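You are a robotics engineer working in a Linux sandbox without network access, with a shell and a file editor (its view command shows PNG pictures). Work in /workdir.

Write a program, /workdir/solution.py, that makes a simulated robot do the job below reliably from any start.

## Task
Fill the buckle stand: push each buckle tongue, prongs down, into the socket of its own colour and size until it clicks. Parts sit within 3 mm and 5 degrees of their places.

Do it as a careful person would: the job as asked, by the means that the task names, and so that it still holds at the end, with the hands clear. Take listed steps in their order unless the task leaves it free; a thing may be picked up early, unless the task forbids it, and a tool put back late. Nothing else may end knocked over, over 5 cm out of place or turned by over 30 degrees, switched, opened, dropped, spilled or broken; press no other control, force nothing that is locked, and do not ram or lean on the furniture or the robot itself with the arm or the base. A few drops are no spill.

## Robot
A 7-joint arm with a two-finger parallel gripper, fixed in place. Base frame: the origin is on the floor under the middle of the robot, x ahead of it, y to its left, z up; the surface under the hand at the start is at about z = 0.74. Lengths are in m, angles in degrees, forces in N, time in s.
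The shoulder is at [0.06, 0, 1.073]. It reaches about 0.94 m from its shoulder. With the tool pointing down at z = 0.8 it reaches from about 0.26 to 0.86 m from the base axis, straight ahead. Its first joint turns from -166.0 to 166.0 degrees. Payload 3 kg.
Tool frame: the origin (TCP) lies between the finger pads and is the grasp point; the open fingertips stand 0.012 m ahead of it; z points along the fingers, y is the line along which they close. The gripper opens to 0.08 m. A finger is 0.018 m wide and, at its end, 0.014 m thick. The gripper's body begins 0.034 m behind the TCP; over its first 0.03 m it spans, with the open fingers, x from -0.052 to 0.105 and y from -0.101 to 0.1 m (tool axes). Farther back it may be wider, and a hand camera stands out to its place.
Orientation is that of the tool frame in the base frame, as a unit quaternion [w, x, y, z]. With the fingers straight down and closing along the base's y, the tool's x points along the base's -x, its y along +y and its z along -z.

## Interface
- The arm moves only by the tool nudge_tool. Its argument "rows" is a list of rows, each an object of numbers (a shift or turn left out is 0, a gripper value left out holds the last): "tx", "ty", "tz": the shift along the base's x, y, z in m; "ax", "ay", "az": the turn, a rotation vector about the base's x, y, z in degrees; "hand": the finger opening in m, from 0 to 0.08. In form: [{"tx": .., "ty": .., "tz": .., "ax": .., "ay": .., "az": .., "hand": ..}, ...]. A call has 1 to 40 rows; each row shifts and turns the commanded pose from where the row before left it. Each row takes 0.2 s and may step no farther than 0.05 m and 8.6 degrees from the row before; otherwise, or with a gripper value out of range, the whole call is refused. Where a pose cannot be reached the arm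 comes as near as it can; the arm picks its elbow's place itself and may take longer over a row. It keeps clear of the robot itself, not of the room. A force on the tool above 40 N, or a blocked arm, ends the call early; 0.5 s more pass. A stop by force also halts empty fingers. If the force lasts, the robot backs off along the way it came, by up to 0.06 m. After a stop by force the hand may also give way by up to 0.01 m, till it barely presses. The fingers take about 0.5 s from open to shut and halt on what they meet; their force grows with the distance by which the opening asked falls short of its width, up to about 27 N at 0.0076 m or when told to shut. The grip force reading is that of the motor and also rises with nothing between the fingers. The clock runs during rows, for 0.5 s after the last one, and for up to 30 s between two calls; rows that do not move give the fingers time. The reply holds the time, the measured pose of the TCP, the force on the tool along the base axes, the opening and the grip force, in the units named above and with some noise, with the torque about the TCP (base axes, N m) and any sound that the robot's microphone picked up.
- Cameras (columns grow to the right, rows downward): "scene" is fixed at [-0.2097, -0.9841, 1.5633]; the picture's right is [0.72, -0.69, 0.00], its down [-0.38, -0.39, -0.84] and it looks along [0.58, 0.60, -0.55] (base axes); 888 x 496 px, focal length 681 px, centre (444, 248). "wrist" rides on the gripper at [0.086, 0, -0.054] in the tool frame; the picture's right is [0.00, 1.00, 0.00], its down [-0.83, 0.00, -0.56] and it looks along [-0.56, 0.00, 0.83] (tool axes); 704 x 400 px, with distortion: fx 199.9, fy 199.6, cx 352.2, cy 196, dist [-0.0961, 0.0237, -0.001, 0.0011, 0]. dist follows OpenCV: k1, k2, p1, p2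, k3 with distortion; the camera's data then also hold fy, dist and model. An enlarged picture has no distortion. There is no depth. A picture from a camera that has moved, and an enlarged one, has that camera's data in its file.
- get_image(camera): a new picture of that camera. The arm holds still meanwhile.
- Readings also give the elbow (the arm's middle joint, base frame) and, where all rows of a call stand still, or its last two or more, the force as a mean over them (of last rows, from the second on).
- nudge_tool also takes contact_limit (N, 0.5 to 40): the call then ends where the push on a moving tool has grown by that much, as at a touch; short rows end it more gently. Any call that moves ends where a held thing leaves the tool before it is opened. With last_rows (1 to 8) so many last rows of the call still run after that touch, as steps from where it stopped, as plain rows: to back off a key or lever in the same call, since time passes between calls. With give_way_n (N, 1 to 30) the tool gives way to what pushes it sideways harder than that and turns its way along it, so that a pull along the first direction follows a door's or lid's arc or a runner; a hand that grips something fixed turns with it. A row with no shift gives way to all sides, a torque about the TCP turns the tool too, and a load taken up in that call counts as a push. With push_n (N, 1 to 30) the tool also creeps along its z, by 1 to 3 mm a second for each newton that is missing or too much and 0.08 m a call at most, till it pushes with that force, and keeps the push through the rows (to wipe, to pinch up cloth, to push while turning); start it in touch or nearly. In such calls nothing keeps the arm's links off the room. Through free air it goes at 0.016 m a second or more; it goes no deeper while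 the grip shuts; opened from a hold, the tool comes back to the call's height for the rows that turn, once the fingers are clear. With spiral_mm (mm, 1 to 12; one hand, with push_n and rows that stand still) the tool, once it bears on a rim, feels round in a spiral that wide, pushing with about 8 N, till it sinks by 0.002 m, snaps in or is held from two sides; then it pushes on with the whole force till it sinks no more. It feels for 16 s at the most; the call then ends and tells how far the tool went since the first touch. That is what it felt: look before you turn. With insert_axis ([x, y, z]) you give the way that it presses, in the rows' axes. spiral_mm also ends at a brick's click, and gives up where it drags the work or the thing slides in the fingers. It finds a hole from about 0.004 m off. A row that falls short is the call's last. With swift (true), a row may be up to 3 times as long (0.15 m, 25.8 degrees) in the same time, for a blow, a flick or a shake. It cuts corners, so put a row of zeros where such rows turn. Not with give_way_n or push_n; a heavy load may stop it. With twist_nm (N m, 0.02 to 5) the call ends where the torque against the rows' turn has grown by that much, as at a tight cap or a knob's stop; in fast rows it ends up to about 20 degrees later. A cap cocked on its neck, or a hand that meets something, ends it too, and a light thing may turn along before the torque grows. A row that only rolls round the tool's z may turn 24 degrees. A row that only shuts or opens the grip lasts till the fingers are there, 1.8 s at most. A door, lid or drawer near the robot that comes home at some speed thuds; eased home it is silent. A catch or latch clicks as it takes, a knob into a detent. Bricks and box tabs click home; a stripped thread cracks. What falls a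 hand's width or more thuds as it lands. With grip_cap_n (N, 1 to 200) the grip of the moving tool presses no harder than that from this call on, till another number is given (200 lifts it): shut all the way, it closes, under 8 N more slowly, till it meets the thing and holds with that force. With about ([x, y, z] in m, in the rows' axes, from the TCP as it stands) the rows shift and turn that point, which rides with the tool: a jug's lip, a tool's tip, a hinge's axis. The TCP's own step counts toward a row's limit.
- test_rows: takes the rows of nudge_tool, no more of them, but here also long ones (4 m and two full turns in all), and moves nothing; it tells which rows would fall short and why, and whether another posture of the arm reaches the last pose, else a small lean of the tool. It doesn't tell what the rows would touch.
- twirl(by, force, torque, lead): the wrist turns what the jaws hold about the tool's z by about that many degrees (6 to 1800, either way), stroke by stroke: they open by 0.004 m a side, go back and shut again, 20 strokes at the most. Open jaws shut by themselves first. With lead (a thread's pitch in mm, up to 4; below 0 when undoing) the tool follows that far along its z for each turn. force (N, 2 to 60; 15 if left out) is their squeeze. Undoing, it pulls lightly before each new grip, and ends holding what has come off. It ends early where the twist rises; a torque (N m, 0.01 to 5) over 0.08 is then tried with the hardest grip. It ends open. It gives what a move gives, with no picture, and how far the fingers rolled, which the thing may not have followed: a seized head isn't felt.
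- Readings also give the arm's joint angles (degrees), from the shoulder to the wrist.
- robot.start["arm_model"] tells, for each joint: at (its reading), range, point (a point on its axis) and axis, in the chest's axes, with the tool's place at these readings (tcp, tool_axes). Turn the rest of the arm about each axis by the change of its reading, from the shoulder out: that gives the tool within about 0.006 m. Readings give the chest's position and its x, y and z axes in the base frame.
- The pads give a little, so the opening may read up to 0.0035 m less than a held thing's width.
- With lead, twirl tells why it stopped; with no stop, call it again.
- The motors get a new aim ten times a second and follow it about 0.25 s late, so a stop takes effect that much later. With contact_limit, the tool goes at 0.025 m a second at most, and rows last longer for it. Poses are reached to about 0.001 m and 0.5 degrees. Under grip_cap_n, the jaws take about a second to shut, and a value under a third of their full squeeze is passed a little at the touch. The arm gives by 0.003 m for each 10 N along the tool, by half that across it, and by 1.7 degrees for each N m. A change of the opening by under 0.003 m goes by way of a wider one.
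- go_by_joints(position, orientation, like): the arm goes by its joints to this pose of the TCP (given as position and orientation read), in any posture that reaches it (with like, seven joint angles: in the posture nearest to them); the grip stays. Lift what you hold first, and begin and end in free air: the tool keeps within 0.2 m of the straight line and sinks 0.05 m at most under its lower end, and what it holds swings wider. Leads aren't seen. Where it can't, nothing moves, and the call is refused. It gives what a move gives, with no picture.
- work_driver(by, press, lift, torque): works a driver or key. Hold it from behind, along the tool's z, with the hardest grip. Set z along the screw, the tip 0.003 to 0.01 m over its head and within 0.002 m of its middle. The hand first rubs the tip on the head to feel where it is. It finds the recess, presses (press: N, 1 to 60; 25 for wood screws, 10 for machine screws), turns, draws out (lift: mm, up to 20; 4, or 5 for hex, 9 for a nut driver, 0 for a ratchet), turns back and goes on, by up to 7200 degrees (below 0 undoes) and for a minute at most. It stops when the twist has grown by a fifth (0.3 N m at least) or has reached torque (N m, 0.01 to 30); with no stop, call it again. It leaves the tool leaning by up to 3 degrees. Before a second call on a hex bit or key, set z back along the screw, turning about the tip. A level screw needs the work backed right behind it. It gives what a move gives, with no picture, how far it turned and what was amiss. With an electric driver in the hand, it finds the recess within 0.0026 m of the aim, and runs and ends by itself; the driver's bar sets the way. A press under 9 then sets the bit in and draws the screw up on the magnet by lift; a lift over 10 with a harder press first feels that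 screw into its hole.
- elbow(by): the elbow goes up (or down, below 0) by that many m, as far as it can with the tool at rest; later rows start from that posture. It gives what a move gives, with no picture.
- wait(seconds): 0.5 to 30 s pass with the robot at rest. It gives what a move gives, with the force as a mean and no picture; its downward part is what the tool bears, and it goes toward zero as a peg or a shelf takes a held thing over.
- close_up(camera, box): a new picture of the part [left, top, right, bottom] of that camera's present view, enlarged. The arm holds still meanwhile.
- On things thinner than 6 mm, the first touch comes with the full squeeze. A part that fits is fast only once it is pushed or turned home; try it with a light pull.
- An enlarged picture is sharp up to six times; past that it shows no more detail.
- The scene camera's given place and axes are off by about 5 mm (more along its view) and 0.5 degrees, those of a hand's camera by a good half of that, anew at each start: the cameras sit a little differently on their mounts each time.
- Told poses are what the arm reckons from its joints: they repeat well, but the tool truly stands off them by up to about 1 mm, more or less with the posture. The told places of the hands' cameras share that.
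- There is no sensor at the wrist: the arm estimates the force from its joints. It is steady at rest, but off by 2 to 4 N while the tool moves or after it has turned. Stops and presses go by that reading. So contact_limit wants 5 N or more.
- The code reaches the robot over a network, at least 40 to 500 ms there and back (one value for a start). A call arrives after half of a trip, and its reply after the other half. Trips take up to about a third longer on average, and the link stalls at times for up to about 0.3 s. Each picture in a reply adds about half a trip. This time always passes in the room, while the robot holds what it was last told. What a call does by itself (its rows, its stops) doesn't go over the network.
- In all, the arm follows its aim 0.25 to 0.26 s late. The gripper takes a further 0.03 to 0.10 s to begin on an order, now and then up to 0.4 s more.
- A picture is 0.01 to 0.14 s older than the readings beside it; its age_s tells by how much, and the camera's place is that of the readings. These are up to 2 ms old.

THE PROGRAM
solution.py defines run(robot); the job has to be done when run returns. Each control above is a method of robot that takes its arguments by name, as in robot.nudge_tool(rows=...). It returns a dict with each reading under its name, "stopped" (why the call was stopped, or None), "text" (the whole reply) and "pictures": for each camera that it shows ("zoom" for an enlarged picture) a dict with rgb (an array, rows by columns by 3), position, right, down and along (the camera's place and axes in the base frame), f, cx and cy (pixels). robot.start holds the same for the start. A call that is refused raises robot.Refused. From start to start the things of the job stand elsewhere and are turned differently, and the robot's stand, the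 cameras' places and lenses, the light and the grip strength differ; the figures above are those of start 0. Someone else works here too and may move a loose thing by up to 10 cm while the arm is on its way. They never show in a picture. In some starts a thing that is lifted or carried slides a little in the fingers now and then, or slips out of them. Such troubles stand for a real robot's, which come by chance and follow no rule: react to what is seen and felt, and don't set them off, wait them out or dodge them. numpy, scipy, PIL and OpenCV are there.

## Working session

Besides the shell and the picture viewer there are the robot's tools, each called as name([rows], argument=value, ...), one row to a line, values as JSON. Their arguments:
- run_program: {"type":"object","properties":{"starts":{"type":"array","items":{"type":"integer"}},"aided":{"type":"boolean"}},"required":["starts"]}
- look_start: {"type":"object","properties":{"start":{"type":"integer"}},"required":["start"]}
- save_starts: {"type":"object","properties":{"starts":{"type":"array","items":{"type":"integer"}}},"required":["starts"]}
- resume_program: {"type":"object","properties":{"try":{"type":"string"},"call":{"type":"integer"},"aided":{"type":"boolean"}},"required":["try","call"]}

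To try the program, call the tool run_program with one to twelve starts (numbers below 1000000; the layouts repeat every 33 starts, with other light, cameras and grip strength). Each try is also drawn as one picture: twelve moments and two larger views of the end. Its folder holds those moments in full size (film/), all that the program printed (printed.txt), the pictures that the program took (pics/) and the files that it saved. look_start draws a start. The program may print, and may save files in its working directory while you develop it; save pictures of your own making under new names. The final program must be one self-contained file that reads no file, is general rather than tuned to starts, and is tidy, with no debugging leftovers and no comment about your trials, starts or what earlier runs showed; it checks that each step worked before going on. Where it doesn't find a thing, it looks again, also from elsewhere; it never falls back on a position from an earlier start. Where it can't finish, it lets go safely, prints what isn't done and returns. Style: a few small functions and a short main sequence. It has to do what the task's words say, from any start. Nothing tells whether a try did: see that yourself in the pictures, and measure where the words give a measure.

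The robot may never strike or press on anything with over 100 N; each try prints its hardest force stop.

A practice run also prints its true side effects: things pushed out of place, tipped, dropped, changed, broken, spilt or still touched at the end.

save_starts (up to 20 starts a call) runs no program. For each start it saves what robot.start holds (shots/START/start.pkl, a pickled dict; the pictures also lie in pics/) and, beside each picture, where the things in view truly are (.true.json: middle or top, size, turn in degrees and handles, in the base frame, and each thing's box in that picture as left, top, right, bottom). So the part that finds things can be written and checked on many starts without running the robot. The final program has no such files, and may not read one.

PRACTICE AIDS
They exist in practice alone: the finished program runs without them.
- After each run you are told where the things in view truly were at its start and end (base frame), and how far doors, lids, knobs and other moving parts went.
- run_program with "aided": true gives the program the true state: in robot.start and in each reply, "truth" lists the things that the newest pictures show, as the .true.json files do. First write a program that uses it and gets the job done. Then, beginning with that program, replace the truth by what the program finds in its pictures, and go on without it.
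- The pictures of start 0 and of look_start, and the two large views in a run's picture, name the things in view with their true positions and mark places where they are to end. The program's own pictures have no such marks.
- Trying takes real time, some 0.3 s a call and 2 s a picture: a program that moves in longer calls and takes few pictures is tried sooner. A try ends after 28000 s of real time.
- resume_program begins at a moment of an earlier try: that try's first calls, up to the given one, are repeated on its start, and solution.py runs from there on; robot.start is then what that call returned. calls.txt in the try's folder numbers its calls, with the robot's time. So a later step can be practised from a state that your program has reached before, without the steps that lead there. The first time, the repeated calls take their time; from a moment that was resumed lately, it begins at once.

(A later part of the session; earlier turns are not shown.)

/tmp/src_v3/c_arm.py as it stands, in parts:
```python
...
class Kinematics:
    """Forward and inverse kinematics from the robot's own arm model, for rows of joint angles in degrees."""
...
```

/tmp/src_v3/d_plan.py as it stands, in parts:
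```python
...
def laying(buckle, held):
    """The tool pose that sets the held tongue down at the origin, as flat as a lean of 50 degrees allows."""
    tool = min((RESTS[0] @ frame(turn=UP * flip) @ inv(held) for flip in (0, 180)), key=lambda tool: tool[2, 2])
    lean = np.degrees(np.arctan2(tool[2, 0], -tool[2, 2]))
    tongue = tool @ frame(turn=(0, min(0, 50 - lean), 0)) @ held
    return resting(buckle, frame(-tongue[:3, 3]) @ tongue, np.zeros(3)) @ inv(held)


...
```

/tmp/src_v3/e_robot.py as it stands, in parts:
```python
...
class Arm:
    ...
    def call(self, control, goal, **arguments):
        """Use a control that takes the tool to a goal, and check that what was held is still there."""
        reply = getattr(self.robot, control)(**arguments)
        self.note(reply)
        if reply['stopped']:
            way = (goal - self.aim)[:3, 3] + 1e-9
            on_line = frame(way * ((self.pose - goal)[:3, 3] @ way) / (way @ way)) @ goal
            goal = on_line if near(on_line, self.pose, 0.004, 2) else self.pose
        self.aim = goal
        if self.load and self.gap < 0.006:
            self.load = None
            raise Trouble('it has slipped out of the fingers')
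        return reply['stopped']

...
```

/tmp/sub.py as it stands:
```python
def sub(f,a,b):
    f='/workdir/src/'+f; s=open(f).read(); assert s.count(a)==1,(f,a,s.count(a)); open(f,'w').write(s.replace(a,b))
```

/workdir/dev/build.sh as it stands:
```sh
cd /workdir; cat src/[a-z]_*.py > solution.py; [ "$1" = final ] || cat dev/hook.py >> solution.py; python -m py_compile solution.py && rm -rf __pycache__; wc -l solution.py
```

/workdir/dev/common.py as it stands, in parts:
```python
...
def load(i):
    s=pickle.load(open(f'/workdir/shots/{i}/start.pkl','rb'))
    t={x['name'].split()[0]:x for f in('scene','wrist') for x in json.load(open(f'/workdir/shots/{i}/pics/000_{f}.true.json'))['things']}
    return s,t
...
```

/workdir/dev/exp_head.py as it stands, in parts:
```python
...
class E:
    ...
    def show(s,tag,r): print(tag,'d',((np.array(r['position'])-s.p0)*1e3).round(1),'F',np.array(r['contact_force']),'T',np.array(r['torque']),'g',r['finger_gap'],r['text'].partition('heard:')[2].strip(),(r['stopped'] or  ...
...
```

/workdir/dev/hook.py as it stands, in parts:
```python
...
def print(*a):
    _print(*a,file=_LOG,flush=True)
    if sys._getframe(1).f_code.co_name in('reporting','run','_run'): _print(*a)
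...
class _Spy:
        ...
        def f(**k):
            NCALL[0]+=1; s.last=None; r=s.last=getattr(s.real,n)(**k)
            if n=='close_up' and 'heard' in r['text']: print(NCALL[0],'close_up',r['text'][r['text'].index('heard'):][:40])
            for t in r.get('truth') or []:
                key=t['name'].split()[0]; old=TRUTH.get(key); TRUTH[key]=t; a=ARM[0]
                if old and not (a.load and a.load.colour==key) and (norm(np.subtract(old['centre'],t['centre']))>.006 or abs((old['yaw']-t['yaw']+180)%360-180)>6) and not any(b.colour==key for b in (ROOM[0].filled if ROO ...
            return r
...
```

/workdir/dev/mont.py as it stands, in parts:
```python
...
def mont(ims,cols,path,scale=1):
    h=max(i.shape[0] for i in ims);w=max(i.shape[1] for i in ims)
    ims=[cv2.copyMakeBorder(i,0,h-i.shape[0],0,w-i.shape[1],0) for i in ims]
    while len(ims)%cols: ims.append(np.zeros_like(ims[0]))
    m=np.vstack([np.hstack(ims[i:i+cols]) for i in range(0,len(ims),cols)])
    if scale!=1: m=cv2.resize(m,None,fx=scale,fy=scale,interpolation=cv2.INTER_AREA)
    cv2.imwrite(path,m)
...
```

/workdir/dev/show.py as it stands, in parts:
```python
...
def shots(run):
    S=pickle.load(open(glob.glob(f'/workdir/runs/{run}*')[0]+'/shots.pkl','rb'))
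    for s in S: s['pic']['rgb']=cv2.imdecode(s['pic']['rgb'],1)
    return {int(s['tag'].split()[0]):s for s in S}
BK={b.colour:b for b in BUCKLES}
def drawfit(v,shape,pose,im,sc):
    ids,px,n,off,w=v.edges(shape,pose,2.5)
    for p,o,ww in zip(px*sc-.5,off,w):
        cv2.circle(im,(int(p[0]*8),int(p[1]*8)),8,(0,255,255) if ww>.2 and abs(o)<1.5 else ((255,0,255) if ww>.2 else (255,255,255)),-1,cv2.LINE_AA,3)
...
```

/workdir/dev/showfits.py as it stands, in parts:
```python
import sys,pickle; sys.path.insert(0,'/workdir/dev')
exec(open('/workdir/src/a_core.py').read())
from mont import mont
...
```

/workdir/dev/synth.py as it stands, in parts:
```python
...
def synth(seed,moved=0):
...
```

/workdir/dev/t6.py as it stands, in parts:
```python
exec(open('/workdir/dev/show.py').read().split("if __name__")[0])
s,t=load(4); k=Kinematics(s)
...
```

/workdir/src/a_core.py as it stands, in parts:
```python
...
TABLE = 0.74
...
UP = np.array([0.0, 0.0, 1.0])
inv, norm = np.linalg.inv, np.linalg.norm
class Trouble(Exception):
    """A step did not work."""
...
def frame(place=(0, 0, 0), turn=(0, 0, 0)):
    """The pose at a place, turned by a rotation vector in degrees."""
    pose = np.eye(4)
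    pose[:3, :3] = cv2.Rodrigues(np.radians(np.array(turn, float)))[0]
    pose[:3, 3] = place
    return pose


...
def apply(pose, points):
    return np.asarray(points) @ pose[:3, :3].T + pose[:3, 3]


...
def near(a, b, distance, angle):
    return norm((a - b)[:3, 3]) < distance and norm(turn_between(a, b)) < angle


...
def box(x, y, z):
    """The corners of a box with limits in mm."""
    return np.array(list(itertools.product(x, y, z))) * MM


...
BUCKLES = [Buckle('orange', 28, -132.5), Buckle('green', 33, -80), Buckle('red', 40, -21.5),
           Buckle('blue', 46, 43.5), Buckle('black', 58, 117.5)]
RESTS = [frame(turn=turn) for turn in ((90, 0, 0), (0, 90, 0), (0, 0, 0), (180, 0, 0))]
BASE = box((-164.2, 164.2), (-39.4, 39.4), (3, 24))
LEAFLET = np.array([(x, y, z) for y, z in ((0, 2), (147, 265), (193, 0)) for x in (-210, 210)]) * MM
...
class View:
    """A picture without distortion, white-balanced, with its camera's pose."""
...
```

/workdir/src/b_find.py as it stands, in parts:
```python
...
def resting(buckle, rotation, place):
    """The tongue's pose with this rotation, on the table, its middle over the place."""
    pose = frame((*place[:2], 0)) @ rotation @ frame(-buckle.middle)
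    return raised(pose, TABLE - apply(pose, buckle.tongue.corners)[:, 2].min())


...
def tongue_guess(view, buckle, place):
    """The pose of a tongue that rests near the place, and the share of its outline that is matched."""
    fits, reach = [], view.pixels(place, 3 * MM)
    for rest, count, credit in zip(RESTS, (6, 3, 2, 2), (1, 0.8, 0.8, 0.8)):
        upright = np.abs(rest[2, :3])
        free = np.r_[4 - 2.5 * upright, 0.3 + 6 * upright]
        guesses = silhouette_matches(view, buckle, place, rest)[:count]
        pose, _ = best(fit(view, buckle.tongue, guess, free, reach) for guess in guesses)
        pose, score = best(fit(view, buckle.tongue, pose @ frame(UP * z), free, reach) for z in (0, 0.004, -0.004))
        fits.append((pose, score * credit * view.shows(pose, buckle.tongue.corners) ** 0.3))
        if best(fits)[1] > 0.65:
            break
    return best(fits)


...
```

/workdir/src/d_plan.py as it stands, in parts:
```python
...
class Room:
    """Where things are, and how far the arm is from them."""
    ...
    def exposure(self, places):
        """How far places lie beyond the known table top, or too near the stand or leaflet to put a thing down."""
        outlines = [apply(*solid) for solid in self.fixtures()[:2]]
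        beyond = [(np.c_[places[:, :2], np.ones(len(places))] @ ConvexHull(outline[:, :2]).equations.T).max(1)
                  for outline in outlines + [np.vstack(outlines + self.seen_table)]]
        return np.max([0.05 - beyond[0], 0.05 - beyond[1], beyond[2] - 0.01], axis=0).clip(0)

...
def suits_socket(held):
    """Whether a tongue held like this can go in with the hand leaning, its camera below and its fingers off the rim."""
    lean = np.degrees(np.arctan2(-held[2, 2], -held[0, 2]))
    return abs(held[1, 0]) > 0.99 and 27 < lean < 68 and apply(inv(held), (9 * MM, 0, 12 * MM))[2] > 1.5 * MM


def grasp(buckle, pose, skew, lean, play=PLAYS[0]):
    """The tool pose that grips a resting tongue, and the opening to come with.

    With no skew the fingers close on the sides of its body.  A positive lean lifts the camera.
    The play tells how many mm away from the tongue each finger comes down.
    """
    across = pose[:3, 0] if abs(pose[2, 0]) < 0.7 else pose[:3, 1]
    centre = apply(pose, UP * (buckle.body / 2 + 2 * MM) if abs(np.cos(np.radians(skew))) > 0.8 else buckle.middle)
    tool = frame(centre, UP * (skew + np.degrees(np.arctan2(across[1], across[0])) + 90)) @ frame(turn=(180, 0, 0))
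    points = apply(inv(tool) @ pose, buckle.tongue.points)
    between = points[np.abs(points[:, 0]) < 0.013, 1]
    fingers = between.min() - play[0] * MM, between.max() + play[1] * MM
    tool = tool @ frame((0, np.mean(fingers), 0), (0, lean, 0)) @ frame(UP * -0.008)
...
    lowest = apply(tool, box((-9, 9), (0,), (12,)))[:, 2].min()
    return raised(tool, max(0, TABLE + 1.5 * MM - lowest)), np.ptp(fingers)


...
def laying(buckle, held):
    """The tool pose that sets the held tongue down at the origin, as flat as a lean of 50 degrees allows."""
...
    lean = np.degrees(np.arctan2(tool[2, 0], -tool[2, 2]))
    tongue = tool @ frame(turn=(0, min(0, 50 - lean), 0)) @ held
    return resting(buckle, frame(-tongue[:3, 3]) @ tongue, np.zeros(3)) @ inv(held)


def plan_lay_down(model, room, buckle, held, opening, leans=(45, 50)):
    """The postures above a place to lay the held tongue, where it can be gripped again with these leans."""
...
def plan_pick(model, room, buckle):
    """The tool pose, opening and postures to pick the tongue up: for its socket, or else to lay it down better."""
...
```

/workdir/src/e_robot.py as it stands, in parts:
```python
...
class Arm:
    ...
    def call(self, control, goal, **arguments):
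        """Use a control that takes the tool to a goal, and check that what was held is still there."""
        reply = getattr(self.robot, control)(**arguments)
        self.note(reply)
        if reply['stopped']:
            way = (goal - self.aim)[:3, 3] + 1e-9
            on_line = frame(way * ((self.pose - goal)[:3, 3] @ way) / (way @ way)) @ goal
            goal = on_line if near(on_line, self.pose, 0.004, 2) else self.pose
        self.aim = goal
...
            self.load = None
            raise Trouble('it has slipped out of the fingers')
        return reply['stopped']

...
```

```bash
cd /workdir; python - <<'E'
exec(open('/tmp/sub.py').read())
sub('d_plan.py','''    lowest = apply(tool, box((-9, 9), (0,), (12,)))[:, 2].min()
''','''    tool = tool @ frame(UP * min(0, apply(inv(tool) @ pose, buckle.tongue.corners)[:, 2].min() + 0.03))  # off the palm
    lowest = apply(tool, box((-9, 9), (0,), (12,)))[:, 2].min()
''')
sub('d_plan.py','''    tool = min((RESTS[0] @ frame(turn=UP * flip) @ inv(held) for flip in (0, 180)), key=lambda tool: tool[2, 2])
''','''    tools = [RESTS[0] @ frame(turn=UP * flip) @ inv(held) for flip in (0, 180)]
    tool = min(tools, key=lambda tool: tool[2, 2] - 0.3 * tool[2, 0])  # fingers down, camera up
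''')
sub('e_robot.py','''        if self.load and self.gap < 0.006:
''','''        if self.load and (self.gap < 0.006 or 'left the tool' in (reply['stopped'] or '')):
''')
E
bash dev/build.sh; cat dev/common.py; ls dev
cat > dev/rest_test.py <<'E'
exec(open('/workdir/dev/synth.py').read().split("if __name__")[0])
ok={}
for i in eval(sys.argv[1]):
    k,room,q=synth(i); rng=np.random.default_rng(i); b=BUCKLES[i%5]; r=1+i//5%3
    room.filled=list(BUCKLES[:i%5]); [room.loose.pop(c) for c in room.filled]
    while True:
        p=apply(room.leaflet,(rng.uniform(-.3,.3),rng.uniform(-.28,-.12),0))
        if room.exposure(p[None])[0]==0 and all(norm(p-apply(T,c.middle))>.08 for c,T in room.loose.items() if c is not b) and .4<norm(p[:2])<.85: break
    room.loose[b]=resting(b,frame(turn=UP*rng.uniform(0,360))@RESTS[r],p)
    try:
        tool,op,post=plan_pick(k,room,b); held=inv(tool)@room.loose[b]
        worse=frame(np.array([0,0,.002]),rng.normal(0,1.5,3))@held
        print(i,b.colour,r,'lean %.0f'%np.degrees(np.arcsin(tool[2,0])),'z %.3f'%(tool[2,3]-TABLE),'sock',suits_socket(held),'lay',len(plan_lay_down(k,room,b,worse,op)),'palm %.1f'%(apply(held,b.tongue.corners)[:,2].min()*1e3),flush=True)
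    except Trouble as e: print(i,b.colour,r,'FAIL',flush=True)
E
export OMP_NUM_THREADS=1 OPENBLAS_NUM_THREADS=1; (timeout 500 python dev/rest_test.py "range(0,45,2)" > /tmp/a.txt 2>&1 & timeout 500 python dev/rest_test.py "range(1,45,2)" > /tmp/b.txt 2>&1; wait); cat /tmp/a.txt /tmp/b.txt | sort -n
```

```text
1115 solution.py
import sys,pickle,json,time,glob,os
sys.path.insert(0,'/workdir/dev')
for _f in sorted(glob.glob('/workdir/src/[a-z]_*.py')): exec(compile(open(_f).read(),_f,'exec'))
from mont import mont
np.set_printoptions(precision=3,suppress=True,linewidth=200)
def load(i):
    s=pickle.load(open(f'/workdir/shots/{i}/start.pkl','rb'))
    t={x['name'].split()[0]:x for f in('scene','wrist') for x in json.load(open(f'/workdir/shots/{i}/pics/000_{f}.true.json'))['things']}
    return s,t
def true_stand(t): return frame([*t['buckle']['centre'][:2],TABLE],[0,0,t['buckle']['yaw']])
def true_tongue(b,t):
    a=np.radians(t['yaw']+90);u=np.array([np.cos(a),np.sin(a),0]); T=frame(np.array(t['centre'])-u*(b.prong-b.body)/2); T[2,3]=TABLE+b.thick/2
    T[:3,:3]=np.c_[np.cross(UP,-u),UP,-u]; return T
base.py
build.sh
bundle.py
common.py
eng.py
exp.py
exp_head.py
fit_stand.py
fit_tongue.py
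handgeo.py
hook.py
inject.py
kin.py
layouts.pkl
laystats.py
leaf.py
leaflets.pkl
margins.py
mont.py
moves.py
ortho.py
plantest.py
plotlay.py
pt.sh
reach.py
reach2.py
sheet.py
sheet0.png
sheet1.png
sheet2.png
show.py
showfits.py
st.sh
sum.sh
synth.py
t.png
t1.py
t2.png
t2.py
t3.py
t4.py
t5.py
t6.py
t7.py
t8.py
tongue_x.npy
why.py
0 orange 1 lean 0 z 0.022 sock False lay 2 palm -5.7
1 green 1 lean 0 z 0.024 sock False lay 2 palm -8.2
2 red 1 lean 0 z 0.028 sock False lay 1 palm -11.7
3 blue 1 lean 0 z 0.031 sock False lay 2 palm -14.7
4 black 1 lean 0 z 0.037 sock False lay 2 palm -20.7
5 orange 2 lean -25 z 0.044 sock True lay 4 palm -2.4
6 green 2 lean -25 z 0.047 sock True lay 3 palm -2.8
7 red 2 lean -25 z 0.051 sock True lay 3 palm -3.5
8 blue 2 lean -25 z 0.054 sock True lay 3 palm -4.0
9 black 2 lean -25 z 0.061 sock True lay 4 palm -5.0
10 orange 3 lean 0 z 0.017 sock False lay 1 palm -29.2
11 green 3 lean 0 z 0.019 sock False lay 2 palm -30.0
12 red 3 lean 0 z 0.023 sock False lay 2 palm -30.0
13 blue 3 lean 0 z 0.027 sock False lay 1 palm -30.0
14 black 3 lean 0 z 0.034 sock False lay 1 palm -30.0
15 orange 1 lean 0 z 0.022 sock False lay 1 palm -5.7
16 green 1 lean 15 z 0.024 sock False lay 1 palm -9.2
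17 red 1 lean 0 z 0.028 sock False lay 1 palm -11.7
18 blue 1 lean 0 z 0.031 sock False lay 1 palm -14.7
19 black 1 lean 0 z 0.037 sock False lay 2 palm -20.7
20 orange 2 lean -25 z 0.044 sock True lay 2 palm -2.4
21 green 2 lean -25 z 0.047 sock True lay 4 palm -2.8
22 red 2 lean -25 z 0.051 sock True lay 2 palm -3.5
23 blue 2 lean -25 z 0.054 sock True lay 3 palm -4.0
24 black 2 lean -25 z 0.061 sock True lay 3 palm -5.0
25 orange 3 lean 0 z 0.017 sock False lay 1 palm -29.2
26 green 3 lean 0 z 0.019 sock False lay 2 palm -30.0
27 red 3 lean 15 z 0.023 sock False lay 3 palm -30.0
28 blue 3 lean 0 z 0.027 sock False lay 1 palm -30.0
29 black 3 lean 0 z 0.034 sock False lay 1 palm -30.0
30 orange 1 lean 0 z 0.022 sock False lay 2 palm -5.7
31 green 1 lean 0 z 0.024 sock False lay 2 palm -8.2
32 red 1 lean 0 z 0.028 sock False lay 3 palm -11.7
33 blue 1 lean 15 z 0.030 sock False lay 0 palm -15.6
34 black 1 lean 15 z 0.036 sock False lay 2 palm -21.6
35 orange 2 lean -25 z 0.044 sock True lay 3 palm -2.4
36 green 2 lean -25 z 0.047 sock True lay 3 palm -2.8
37 red 2 lean -25 z 0.051 sock True lay 3 palm -3.5
38 blue 2 lean -25 z 0.054 sock True lay 2 palm -4.0
39 black 2 lean -25 z 0.061 sock True lay 3 palm -5.0
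40 orange 3 lean 0 z 0.017 sock False lay 1 palm -29.2
41 green 3 lean 0 z 0.019 sock False lay 2 palm -30.0
42 red 3 lean 0 z 0.023 sock False lay 1 palm -30.0
43 blue 3 lean 0 z 0.027 sock False lay 2 palm -30.0
44 black 3 lean 0 z 0.034 sock False lay 2 palm -30.0
```

```bash
cd /workdir; bash dev/build.sh; cat dev/inject.py >> solution.py; echo "SEED,P_DROP,P_MOVE,P_STAND,P_HOVER=1,0.08,0.6,0.0,0.12" >> solution.py
```

```text
1115 solution.py
```

run_program(starts=[8,2,4,6,11,12], aided=true)

```text
start 8: the program ran to its end; ended at 368 s after 287 calls; force stops 0; side effects: none; picture: runs/025_start8/film.png
truly, at the start (base frame, m): buckle stand middle [0.538, 0.34, 0.781], turned -40.0 degrees; orange buckle tongue middle [0.649, -0.032, 0.746], turned -32.0 degrees; green buckle tongue middle [0.34, 0.473, 0.746], turned -76.0 degrees; red buckle tongue middle [0.772, 0.081, 0.747], turned -99.0 degrees; blue buckle tongue middle [0.378, 0.595, 0.747], turned -60.0 degrees; black buckle tongue middle [0.55, 0.141, 0.748], turned -55.0 degrees
truly, at the end (base frame, m): buckle stand middle [0.538, 0.34, 0.781], turned -40.0 degrees; orange buckle tongue middle [0.436, 0.425, 0.805], turned 140.0 degrees; green buckle tongue middle [0.476, 0.392, 0.807], turned 141.0 degrees; red buckle tongue middle [0.521, 0.354, 0.81], turned 140.0 degrees; blue buckle tongue middle [0.571, 0.312, 0.812], turned 140.0 degrees; black buckle tongue middle [0.628, 0.265, 0.817], turned 140.0 degrees; leaflet middle [0.739, 0.401, 0.873], turned -43.0 degrees
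The blue tongue: it has slipped out of the fingers
All five tongues are home.

start 2: the program ran to its end; ended at 757 s after 560 calls; force stops 0; side effects: none; picture: runs/025_start2/film.png
truly, at the start (base frame, m): buckle stand middle [0.275, -0.54, 0.781], turned -140.0 degrees; orange buckle tongue middle [-0.017, -0.63, 0.746], turned -131.0 degrees; green buckle tongue middle [0.351, -0.281, 0.746], turned -128.0 degrees; red buckle tongue middle [0.109, -0.828, 0.747], turned 175.0 degrees; blue buckle tongue middle [0.465, -0.343, 0.747], turned -105.0 degrees; black buckle tongue middle [0.197, -0.397, 0.748], turned -146.0 degrees; leaflet middle [0.397, -0.67, 0.873], turned -134.0 degrees
truly, at the end (base frame, m): buckle stand middle [0.275, -0.539, 0.781], turned -140.0 degrees; orange buckle tongue middle [0.377, -0.454, 0.805], turned 40.0 degrees; green buckle tongue middle [0.337, -0.487, 0.807], turned -140.0 degrees; red buckle tongue middle [0.292, -0.525, 0.81], turned 40.0 degrees; blue buckle tongue middle [0.238, -0.488, 0.758], turned 117.0 degrees; black buckle tongue middle [0.186, -0.614, 0.817], turned 40.0 degrees; leaflet middle [0.397, -0.67, 0.873], turned -134.0 degrees
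The green tongue: it has slipped out of the fingers
The red tongue: it has slipped out of the fingers
The blue tongue: it has slipped out of the fingers
The blue tongue: it has slipped out of the fingers
The blue tongue: the tongue was not found
The blue tongue: the tongue was not found
The blue tongue: the tongue was not found
The blue tongue: the tongue was not found
The blue tongue: the tongue was not found
The blue tongue: the tongue was not found
Not done. Sockets still to fill: blue.

start 4: the program ran to its end; ended at 326 s after 229 calls; force stops 0; side effects: none; picture: runs/025_start4/film.png
truly, at the start (base frame, m): buckle stand middle [0.566, -0.121, 0.781], turned -99.0 degrees; orange buckle tongue middle [0.384, -0.437, 0.746], turned -61.0 degrees; green buckle tongue middle [0.427, 0.169, 0.746], turned -95.0 degrees; red buckle tongue middle [0.571, -0.415, 0.747], turned -88.0 degrees; blue buckle tongue middle [0.606, 0.206, 0.747], turned -113.0 degrees; black buckle tongue middle [0.438, -0.06, 0.748], turned -81.0 degrees; leaflet middle [0.753, -0.125, 0.873], turned -88.0 degrees
truly, at the end (base frame, m): buckle stand middle [0.566, -0.121, 0.781], turned -99.0 degrees; orange buckle tongue middle [0.587, 0.01, 0.805], turned 81.0 degrees; green buckle tongue middle [0.579, -0.042, 0.807], turned 80.0 degrees; red buckle tongue middle [0.569, -0.099, 0.81], turned 81.0 degrees; blue buckle tongue middle [0.559, -0.163, 0.812], turned 81.0 degrees; black buckle tongue middle [0.547, -0.237, 0.817], turned 81.0 degrees; leaflet middle [0.753, -0.125, 0.873], turned -88.0 degrees
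All five tongues are home.

start 6: the program ran to its end; ended at 338 s after 280 calls; force stops 0; side effects: none; picture: runs/025_start6/film.png
truly, at the start (base frame, m): buckle stand middle [0.698, 0.26, 0.781], turned -38.0 degrees; orange buckle tongue middle [0.798, 0.069, 0.746], turned -22.0 degrees; green buckle tongue middle [0.393, 0.332, 0.746], turned -37.0 degrees; red buckle tongue middle [0.946, 0.048, 0.747], turned -51.0 degrees; blue buckle tongue middle [0.518, 0.445, 0.747], turned -27.0 degrees; black buckle tongue middle [0.64, 0.073, 0.748], turned -64.0 degrees
truly, at the end (base frame, m): buckle stand middle [0.698, 0.26, 0.781], turned -38.0 degrees; orange buckle tongue middle [0.593, 0.342, 0.805], turned 141.0 degrees; green buckle tongue middle [0.634, 0.309, 0.807], turned 142.0 degrees; red buckle tongue middle [0.68, 0.273, 0.81], turned 141.0 degrees; blue buckle tongue middle [0.731, 0.233, 0.812], turned 142.0 degrees; black buckle tongue middle [0.79, 0.187, 0.817], turned 142.0 degrees; leaflet middle [0.833, 0.382, 0.873], turned -46.0 degrees
The green tongue: it has slipped out of the fingers
All five tongues are home.

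start 11: the program ran to its end; ended at 626 s after 409 calls; force stops 0; side effects: none; picture: runs/025_start11/film.png
truly, at the start (base frame, m): buckle stand middle [0.451, 0.502, 0.781], turned -55.0 degrees; orange buckle tongue middle [0.693, 0.177, 0.746], turned -55.0 degrees; green buckle tongue middle [0.266, 0.461, 0.746], turned -24.0 degrees; red buckle tongue middle [0.8, 0.352, 0.747], turned -100.0 degrees; blue buckle tongue middle [0.31, 0.673, 0.747], turned -45.0 degrees; black buckle tongue middle [0.409, 0.334, 0.748], turned -63.0 degrees
truly, at the end (base frame, m): buckle stand middle [0.451, 0.502, 0.781], turned -55.0 degrees; orange buckle tongue middle [0.375, 0.611, 0.805], turned 125.0 degrees; green buckle tongue middle [0.405, 0.568, 0.807], turned -55.0 degrees; red buckle tongue middle [0.438, 0.52, 0.81], turned -55.0 degrees; blue buckle tongue middle [0.475, 0.466, 0.812], turned 125.0 degrees; black buckle tongue middle [0.517, 0.406, 0.817], turned 125.0 degrees; leaflet middle [0.599, 0.622, 0.873], turned -44.0 degrees
The orange tongue: it has slipped out of the fingers
The orange tongue: the tongue has turned in the fingers
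The green tongue: it has slipped out of the fingers
The red tongue: it has slipped out of the fingers
The blue tongue: it has slipped out of the fingers
All five tongues are home.

start 12: the program ran to its end; ended at 395 s after 299 calls; force stops 0; side effects: none; picture: runs/025_start12/film.png
truly, at the start (base frame, m): buckle stand middle [0.559, 0.375, 0.781], turned 136.0 degrees; orange buckle tongue middle [0.71, 0.171, 0.746], turned -22.0 degrees; green buckle tongue middle [0.326, 0.611, 0.746], turned -97.0 degrees; red buckle tongue middle [0.818, 0.205, 0.747], turned -49.0 degrees; blue buckle tongue middle [0.431, 0.704, 0.747], turned -44.0 degrees; black buckle tongue middle [0.446, 0.26, 0.748], turned -35.0 degrees
truly, at the end (base frame, m): buckle stand middle [0.559, 0.375, 0.781], turned 136.0 degrees; orange buckle tongue middle [0.654, 0.282, 0.805], turned 136.0 degrees; green buckle tongue middle [0.616, 0.319, 0.807], turned 136.0 degrees; red buckle tongue middle [0.574, 0.359, 0.81], turned 136.0 degrees; blue buckle tongue middle [0.528, 0.404, 0.812], turned 136.0 degrees; black buckle tongue middle [0.475, 0.456, 0.817], turned 136.0 degrees; leaflet middle [0.648, 0.529, 0.873], turned -42.0 degrees
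Laying the blue tongue down: it has slipped out of the fingers
All five tongues are home.
```

```bash
cd /workdir; grep -E "INJECT|guess blue" runs/025_start2/log.txt | tail -32 | head -16 | cut -c1-190; grep -E "INJECT drop blue" runs/025_start2/log.txt; cat dev/show.py
```

```text
   453 wrist pick/find_t/spot_t/spot_t guess blue 0.31 at [ 0.2489 -0.4839  0.7447] up [-0.  1.  0.] yaw -240.7 true [0.238, -0.488, 0.758] 117.0 84
   455 scene pick/find_t/spot_t/spot_t guess blue 0.21 at [ 0.2497 -0.4882  0.7462] up [-0.  1. -0.] yaw -244.5 true [0.238, -0.488, 0.758] 117.0 84
   460 wrist pick/find_t/spot_t/spot_t guess blue 0.22 at [ 0.2319 -0.4983  0.7455] up [ 0.  1. -0.] yaw -243.2 true [0.238, -0.488, 0.758] 117.0 84
   462 scene pick/find_t/spot_t/spot_t guess blue 0.19 at [ 0.2483 -0.4891  0.7466] up [-0.  1. -0.] yaw -244.1 true [0.238, -0.488, 0.758] 117.0 84
   469 wrist pick/find_t/spot_t/spot_t guess blue 0.26 at [ 0.2448 -0.486   0.7469] up [ 0.  1. -0.] yaw -240.5 true [0.238, -0.488, 0.758] 117.0 84
   471 scene pick/find_t/spot_t/spot_t guess blue 0.19 at [ 0.2498 -0.4882  0.7462] up [-0.  1. -0.] yaw -244.5 true [0.238, -0.488, 0.758] 117.0 84
   473 scene pick/spot_t/spot_t guess blue 0.19 at [ 0.2498 -0.4882  0.7462] up [-0.  1. -0.] yaw -244.5 true [0.238, -0.488, 0.758] 117.0 84
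   475 wrist pick/find_t/spot_t/spot_t guess blue 0.27 at [ 0.2449 -0.4859  0.7467] up [ 0.  1. -0.] yaw -240.5 true [0.238, -0.488, 0.758] 117.0 84
   477 scene pick/find_t/spot_t/spot_t guess blue 0.19 at [ 0.2498 -0.4882  0.7462] up [-0.  1. -0.] yaw -244.6 true [0.238, -0.488, 0.758] 117.0 84
   483 wrist pick/find_t/spot_t/spot_t guess blue 0.39 at [ 0.2428 -0.4904  0.7501] up [-0.  1.  0.] yaw -234.1 true [0.238, -0.488, 0.758] 117.0 84
   485 scene pick/find_t/spot_t/spot_t guess blue 0.20 at [ 0.2482 -0.4891  0.7467] up [-0.  1. -0.] yaw -244.1 true [0.238, -0.488, 0.758] 117.0 84
   489 wrist pick/find_t/spot_t/spot_t guess blue 0.25 at [ 0.2366 -0.4947  0.7469] up [-0.  1. -0.] yaw -252.1 true [0.238, -0.488, 0.758] 117.0 84
   491 scene pick/find_t/spot_t/spot_t guess blue 0.19 at [ 0.2482 -0.4891  0.7466] up [-0.  1. -0.] yaw -244.1 true [0.238, -0.488, 0.758] 117.0 84
   496 wrist pick/find_t/spot_t/spot_t guess blue 0.33 at [ 0.2487 -0.484   0.7446] up [-0.  1.  0.] yaw -240.6 true [0.238, -0.488, 0.758] 117.0 84
   498 scene pick/find_t/spot_t/spot_t guess blue 0.20 at [ 0.2497 -0.4882  0.7463] up [-0.  1. -0.] yaw -244.5 true [0.238, -0.488, 0.758] 117.0 84
   503 wrist pick/find_t/spot_t/spot_t guess blue 0.25 at [ 0.2323 -0.498   0.7458] up [ 0.  1. -0.] yaw -243.3 true [0.238, -0.488, 0.758] 117.0 84
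   INJECT drop blue in align stand [ 0.043 -0.071  0.122]
   INJECT drop blue at leaflet [ 0.032 -0.174  0.123] stand [ 0.046 -0.091  0.124]
exec(open('/workdir/dev/common.py').read())
def shots(run):
    S=pickle.load(open(glob.glob(f'/workdir/runs/{run}*')[0]+'/shots.pkl','rb'))
    for s in S: s['pic']['rgb']=cv2.imdecode(s['pic']['rgb'],1)
    return {int(s['tag'].split()[0]):s for s in S}
BK={b.colour:b for b in BUCKLES}
def drawfit(v,shape,pose,im,sc):
    ids,px,n,off,w=v.edges(shape,pose,2.5)
    for p,o,ww in zip(px*sc-.5,off,w):
        cv2.circle(im,(int(p[0]*8),int(p[1]*8)),8,(0,255,255) if ww>.2 and abs(o)<1.5 else ((255,0,255) if ww>.2 else (255,255,255)),-1,cv2.LINE_AA,3)
if __name__=='__main__':
    S=shots(sys.argv[1]); ims=[]; sc=float(sys.argv[4]) if len(sys.argv)>4 else 1
    for i in eval(sys.argv[2]):
        if i not in S: continue
        s=S[i]; v=View(s['pic'],s['offset']); k=704*sc/s['pic']['rgb'].shape[1]; im=cv2.resize(s['pic']['rgb'][...,::-1],None,fx=k,fy=k,interpolation=cv2.INTER_CUBIC); score=0
        if s['fits']:
            name,P,score,_=max(s['fits'],key=lambda f:f[2]); drawfit(v,stand_shape() if name=='stand' else BK[name].tongue,P,im,k)
        cv2.putText(im,f"{s['tag'][:60]} {score:.2f}",(5,16),0,0.5,(0,0,0),3); cv2.putText(im,f"{s['tag'][:60]} {score:.2f}",(5,16),0,0.5,(0,255,255),1); ims.append(im)
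    mont(ims,int(sys.argv[3]),'/workdir/dev/t.png')
```

```bash
cd /workdir; python dev/show.py 025_start2 "[453,455,460,469,483,489]" 3 0.6; cp dev/t.png dev/t2.png; python dev/show.py 024_start20 "[45,48,57,64,73,79]" 3 0.6; python -c "
import cv2,numpy as np
a,b=cv2.imread('dev/t2.png'),cv2.imread('dev/t.png'); w=max(a.shape[1],b.shape[1]); cv2.imwrite('dev/t.png',np.vstack([np.pad(x,((0,0),(0,w-x.shape[1]),(0,0))) for x in (a,b)]))"
```

```text
(no output)
```

View /workdir/dev/t.png

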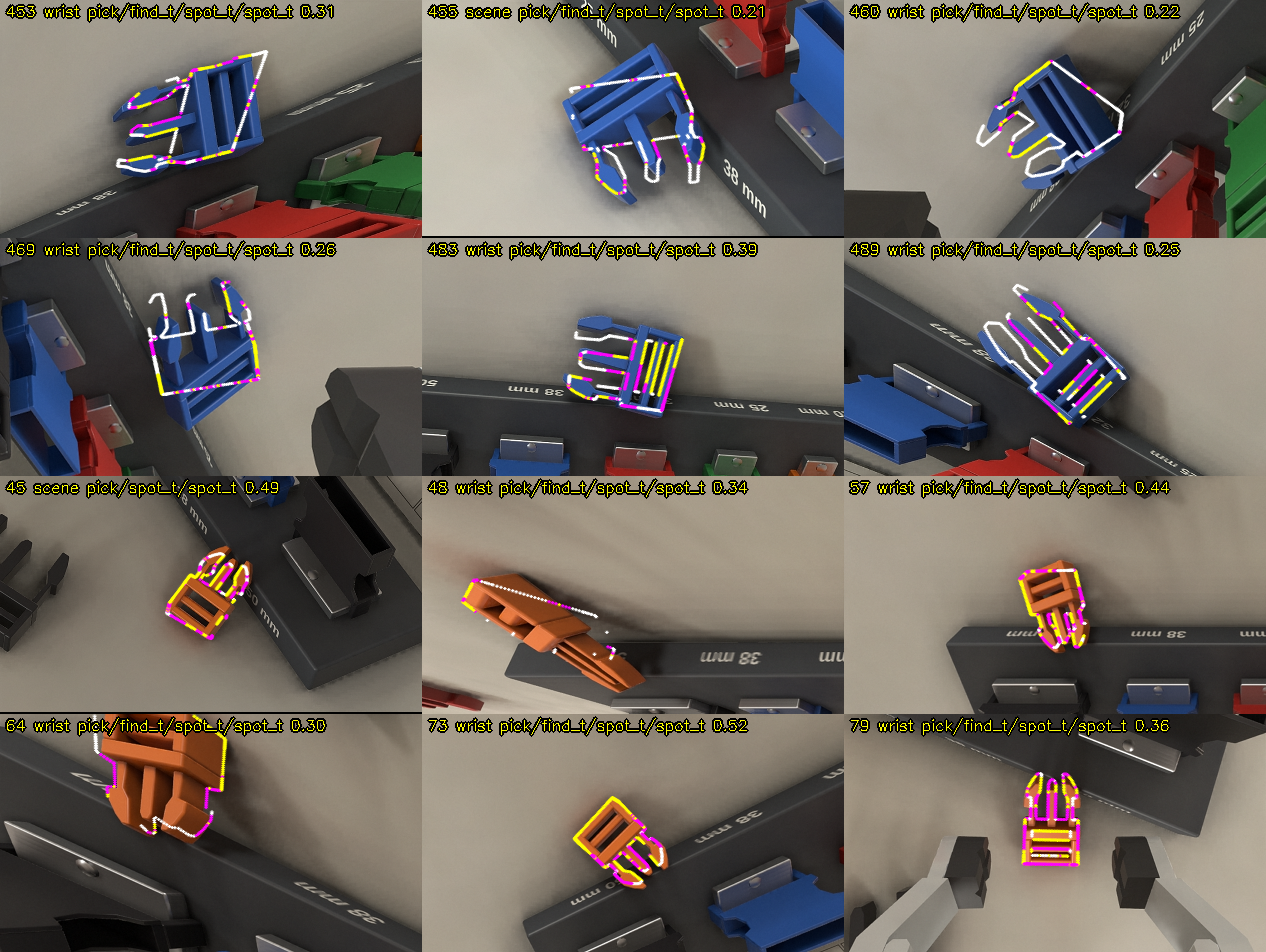

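```bash
cd /workdir; python - <<'E'
exec(open('/tmp/sub.py').read())
sub('a_core.py','''RESTS = [frame(turn=turn) for turn in ((90, 0, 0), (0, 90, 0), (0, 0, 0), (180, 0, 0))]
''','''FLAT = frame(turn=(90, 0, 0))
# How a tongue may rest: flat, on its side or an end, or leaning on something.  With each go the play of the fit,
# the number of headings to try and the credit that a match gets.
RESTS = [(FLAT, (4, 1.5, 4, 0.3, 6, 0.3), 6, 1), (frame(turn=(0, 90, 0)), (1.5, 4, 4, 6, 0.3, 0.3), 3, 0.8)]
RESTS += [(frame(turn=(turn, 0, 0)), (4, 4, 1.5, 0.3, 0.3, 6), 2, 0.8) for turn in (0, 180)]
RESTS += [(frame(turn=np.array(axis) * turn) @ FLAT, (3, 1.5, 3, 8, 6, 8), 2, 0.75)
          for axis in ((1, 0, 0), (0, 1, 0)) for turn in (30, -30)]
''')
sub('b_find.py','''    for rest, count, credit in zip(RESTS, (6, 3, 2, 2), (1, 0.8, 0.8, 0.8)):
        upright = np.abs(rest[2, :3])
        free = np.r_[4 - 2.5 * upright, 0.3 + 6 * upright]
''','''    for rest, free, count, credit in RESTS:
''')
s=open('src/d_plan.py').read().replace('RESTS[0]','FLAT'); open('src/d_plan.py','w').write(s)
E
cat > dev/lean_test.py <<'E'
exec(open('/workdir/dev/show.py').read().split("if __name__")[0])
ims=[]
for run,col,ids in (('025_start2','blue',[453,455,460,469,483,489]),('024_start20','orange',[45,48,57,64,73,79])):
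    S=shots(run); b=BK[col]; st,lf,_=pickle.load(open(f'runs/{run}/room.pkl','rb'))
    for i in ids:
        s=S[i]; v=View(s['pic'],s['offset']); place=[f for f in s['fits'] if f[0]==col][-1][3]; t0=time.time()
        P,sc=tongue_guess(v,b,place); dt=time.time()-t0
        room=Room(st,lf); room.loose[b]=P; room.filled=BUCKLES[:BUCKLES.index(b)]; room.seen_table=[apply(lf,box((-350,350),(-270,0),(0,)))]
        try:
            if sc<.5: raise Trouble('low')
            tool,op,post=plan_pick(Kinematics(load(int(run.split('start')[1]))[0]),room,b); r=f'lean {np.degrees(np.arcsin(tool[2,0])):.0f} op {op:.3f} x {(inv(tool)@P)[1,0]:.2f}'
        except Trouble as e: r=str(e)
        print(run,i,'%.2f'%sc,apply(P,b.middle),P[2,:3],'low %.1f'%((apply(P,b.tongue.corners)[:,2].min()-TABLE)*1e3),s['truth'][col]['centre'],'%.1fs'%dt,r)
        k=704*.6/s['pic']['rgb'].shape[1]; im=cv2.resize(s['pic']['rgb'][...,::-1],None,fx=k,fy=k,interpolation=cv2.INTER_CUBIC); drawfit(v,b.tongue,P,im,k); ims.append(im)
mont(ims,3,'dev/t.png')
E
OMP_NUM_THREADS=1 python dev/lean_test.py
```

```text
025_start2 453 0.70 [ 0.239 -0.489  0.759] [-0.536  0.838  0.104] low 1.4 [0.238, -0.488, 0.758] 1.6s lean 45 op 0.074 x -0.22
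025_start2 455 0.68 [ 0.239 -0.489  0.759] [-0.536  0.838  0.103] low 2.0 [0.238, -0.488, 0.758] 1.8s lean 45 op 0.074 x -0.22
025_start2 460 0.70 [ 0.24  -0.488  0.758] [-0.535  0.838  0.109] low 1.0 [0.238, -0.488, 0.758] 1.8s lean 45 op 0.074 x -0.22
025_start2 469 0.72 [ 0.239 -0.49   0.759] [-0.531  0.84   0.107] low 2.3 [0.238, -0.488, 0.758] 1.8s lean 45 op 0.074 x -0.22
025_start2 483 0.70 [ 0.239 -0.489  0.758] [-0.521  0.845  0.118] low 1.2 [0.238, -0.488, 0.758] 1.5s lean 45 op 0.074 x -0.22
025_start2 489 0.70 [ 0.24  -0.488  0.757] [-0.528  0.842  0.109] low 0.1 [0.238, -0.488, 0.758] 1.2s lean 45 op 0.074 x -0.22
024_start20 45 0.58 [0.592 0.455 0.757] [-0.022  0.83  -0.557] low -1.0 [0.592, 0.453, 0.758] 1.9s lean 45 op 0.046 x 1.00
024_start20 48 0.72 [0.59  0.455 0.758] [ 0.011  0.84  -0.543] low 0.5 [0.592, 0.453, 0.758] 0.9s lean 45 op 0.046 x 1.00
024_start20 57 0.64 [0.592 0.454 0.758] [ 0.     0.837 -0.547] low 0.4 [0.592, 0.453, 0.758] 1.6s lean 45 op 0.045 x 1.00
024_start20 64 0.68 [0.591 0.454 0.758] [ 0.006  0.839 -0.544] low 0.6 [0.592, 0.453, 0.758] 1.0s lean 45 op 0.046 x 1.00
024_start20 73 0.58 [0.593 0.454 0.758] [ 0.002  0.839 -0.544] low 1.2 [0.592, 0.453, 0.758] 1.8s lean 45 op 0.045 x 1.00
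024_start20 79 0.56 [0.592 0.455 0.757] [-0.008  0.852 -0.523] low 0.2 [0.592, 0.453, 0.758] 1.7s lean 45 op 0.046 x 1.00
```

View /workdir/dev/t.png

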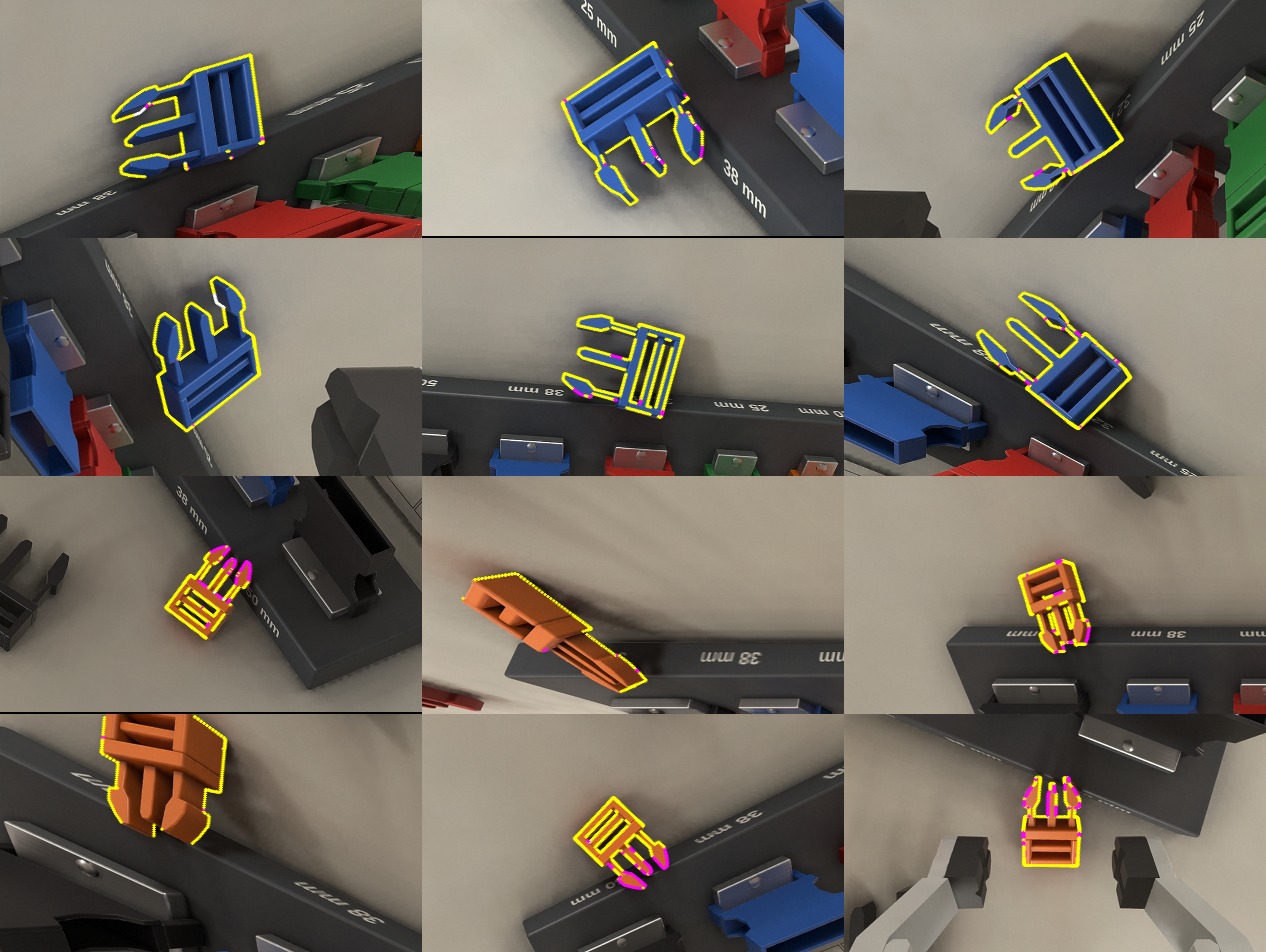

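```bash
cd /workdir; cat dev/exp_head.py; n=$(grep -n "INJECT drop blue at" runs/025_start2/log.txt | head -1 | cut -d: -f1); sed -n "$n,$((n+6))p" runs/025_start2/log.txt | cut -c1-200; grep -c . runs/025_start2/calls.txt; n=$(grep -n "INJECT drop orange at" runs/024_start20/log.txt | head -1 | cut -d: -f1); sed -n "$n,$((n+4))p" runs/024_start20/log.txt | cut -c1-200;  n=$(grep -n "INJECT drop blue at" runs/024_start8/log.txt | head -1 | cut -d: -f1); sed -n "$n,$((n+3))p" runs/024_start8/log.txt | cut -c1-200
cat > dev/regress.py <<'E'
exec(open('/workdir/dev/show.py').read().split("if __name__")[0])
for run in sys.argv[1:]:
    S=shots(run); n=0
    for i,s in S.items():
        for name,P,sc,place in s['fits']:
            if np.shape(place)==(3,) and sc<=.66:
                Q,sq=tongue_guess(View(s['pic'],s['offset']),BK[name],place); n+=1
                if sq>.45 and not near(P,Q,.002,3): print(run,s['tag'],name,'%.2f -> %.2f'%(sc,sq),Q[2,:3])
    print(run,n,flush=True)
E
export OMP_NUM_THREADS=1; (python dev/regress.py 020_start48 020_start49 020_start52 020_start53 020_start55 020_start56 & python dev/regress.py 020_start57 020_start58 020_start59 020_start60 020_start62 020_start64; wait)
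```

```text
import numpy as np
np.set_printoptions(precision=2, suppress=True, linewidth=200)
class E:
    def __init__(s,robot): s.r=robot; s.p0=np.array(robot.start['position']); s.show('start',robot.start)
    def show(s,tag,r): print(tag,'d',((np.array(r['position'])-s.p0)*1e3).round(1),'F',np.array(r['contact_force']),'T',np.array(r['torque']),'g',r['finger_gap'],r['text'].partition('heard:')[2].strip(),(r['stopped'] or '')[:60])
    def go(s,n=1,k={},**row):
        r=s.r.nudge_tool(rows=[row]*n,**k); s.show(f'{n}x{row}{k or ""}',r); return r
   INJECT drop blue at leaflet [ 0.032 -0.174  0.123] stand [ 0.046 -0.091  0.124]
   INJECT  0.0
251 t328 travel/swing/swing [-50 17 -19 134 70 14 -84] p[ 0.2155 -0.5341 0.8834] e[-0.1 -0.6 0.3] F[ 0.4 -1.3 -1.4] g0.0 q[-50 17 -19 134 69 14 -83]   
The blue tongue: it has slipped out of the fingers
   253 scene pick/spot_t/spot_t guess blue 0.20 at [ 0.2483 -0.4894  0.7466] up [-0.  1. -0.] yaw -244.2 true [0.238, -0.489, 0.758] 117.0 84
   255 wrist pick/find_t/spot_t/spot_t guess blue 0.28 at [ 0.2493 -0.4833  0.7636] up [-1.  0.  0.] yaw 39.9 true [0.238, -0.489, 0.758] 117.0 84
   257 scene pick/find_t/spot_t/spot_t guess blue 0.20 at [ 0.25   -0.4885  0.7461] up [-0.  1. -0.] yaw -244.6 true [0.238, -0.489, 0.758] 117.0 84
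560
   INJECT drop orange at leaflet [ 0.01  -0.161  0.086] stand [ 0.002 -0.093  0.086]
   INJECT  0.0
43 t66 travel/swing/swing [ 72 41 -4 111 50 -18 -30] p[0.4169 0.6033 0.8656] e[-0.5 0.2 0.4] F[ 3. -4.1 -2. ] g0.0 q[ 73 41 -4 111 49 -18 -28]   
The orange tongue: it has slipped out of the fingers
   45 scene pick/spot_t/spot_t guess orange 0.49 at [0.5912 0.4614 0.7455] up [-0.  1. -0.] yaw -14.3 true [0.592, 0.453, 0.758] 158.0 123
   INJECT drop blue at leaflet [-0.062 -0.245  0.163] stand [ 0.037 -0.164  0.164]
   INJECT  0.0
186 t243 travel/swing/swing [ 49 13 -18 136 128 20 -140] p[0.5238 0.2565 0.8854] e[ 0.4 0.1 -0.2] F[ 1.2 -3.9 2. ] g0.0 q[ 49 13 -18 136 127 20 -139]   
The blue tongue: it has slipped out of the fingers
020_start57 10
020_start48 9
020_start58 3
020_start49 5
020_start52 7
020_start59 11
020_start60 1
020_start62 6
020_start53 9
020_start64 8
020_start55 151 wrist pick/find_t/spot_t black 0.30 -> 0.52 [ 0.001  0.856 -0.518]
020_start55 153 scene pick/find_t/spot_t blue 0.45 -> 0.46 [ 0.084  0.835 -0.543]
020_start55 8
020_start56 6
```

```bash
cd /workdir; grep -E "^ +(14[7-9]|15[0-9]) " runs/020_start55/log.txt | cut -c1-170; grep "guess black" runs/020_start55/log.txt | cut -c1-150; python - <<'E'
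exec(open('/workdir/dev/show.py').read().split("if __name__")[0])
S=shots('020_start55'); ims=[]
for i,col in ((151,'black'),(153,'blue')):
    s=S[i]; v=View(s['pic'],s['offset']); place=[f for f in s['fits'] if f[0]==col][-1][3]; P,sc=tongue_guess(v,BK[col],place); print(apply(P,BK[col].middle),sc)
    k=704*.9/s['pic']['rgb'].shape[1]; im=cv2.resize(s['pic']['rgb'][...,::-1],None,fx=k,fy=k,interpolation=cv2.INTER_CUBIC); drawfit(v,BK[col].tongue,P,im,k); ims.append(im)
mont(ims,2,'dev/t.png')
E
```

```text
   149 wrist pick/find_t/spot_t stand unseen
   150 wrist pick/find_t/spot_t guess blue 0.32 at [ 0.6717 -0.4673  0.7629] up [-1. -0.  0.] yaw -89.6 
   151 wrist pick/find_t/spot_t guess black 0.30 at [ 0.3754 -0.5638  0.7739] up [-0. -0. -1.] yaw -66.2 
   153 scene pick/find_t/spot_t guess blue 0.45 at [ 0.6755 -0.4768  0.7468] up [-0.  1. -0.] yaw -94.6 
   159 wrist pick/find_t/spot_t guess blue 0.94 at [ 0.6726 -0.4777  0.7475] up [-0.  1.  0.] yaw -94.7 
   18 wrist survey/survey/spot_t guess black 0.23 at [ 0.4573 -0.6134  0.7689] up [ 0. -0. -1.] yaw -200.7 
   19 wrist survey/survey/spot_t guess black 0.65 at [ 0.2172 -0.5774  0.7501] up [-0.  1.  0.] yaw -128.3 
   121 wrist pick/find_t/spot_t guess black 0.25 at [ 0.2185 -0.5775  0.7489] up [-0.  1. -0.] yaw -128.3 
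   122 wrist pick/find_t/spot_t guess black 0.31 at [ 0.4279 -0.6543  0.7687] up [ 0.  0. -1.] yaw 50.2 
   151 wrist pick/find_t/spot_t guess black 0.30 at [ 0.3754 -0.5638  0.7739] up [-0. -0. -1.] yaw -66.2 
   195 wrist pick/find_t/spot_t guess black 0.27 at [ 0.37   -0.5685  0.7749] up [-0. -0. -1.] yaw -42.0 
   197 scene pick/find_t/spot_t guess black 0.92 at [ 0.2208 -0.5769  0.747 ] up [-0.  1. -0.] yaw -128.3 
   205 wrist pick/find_t/spot_t guess black 0.87 at [ 0.2179 -0.5784  0.7494] up [-0.  1.  0.] yaw -128.4 
   209 wrist pick guess black 0.75 at [ 0.2174 -0.5791  0.7497] up [-0.  1. -0.] yaw -128.5 
[ 0.369 -0.536  0.762] 0.5173357664233577
[ 0.635 -0.476  0.757] 0.4617437722419929
```

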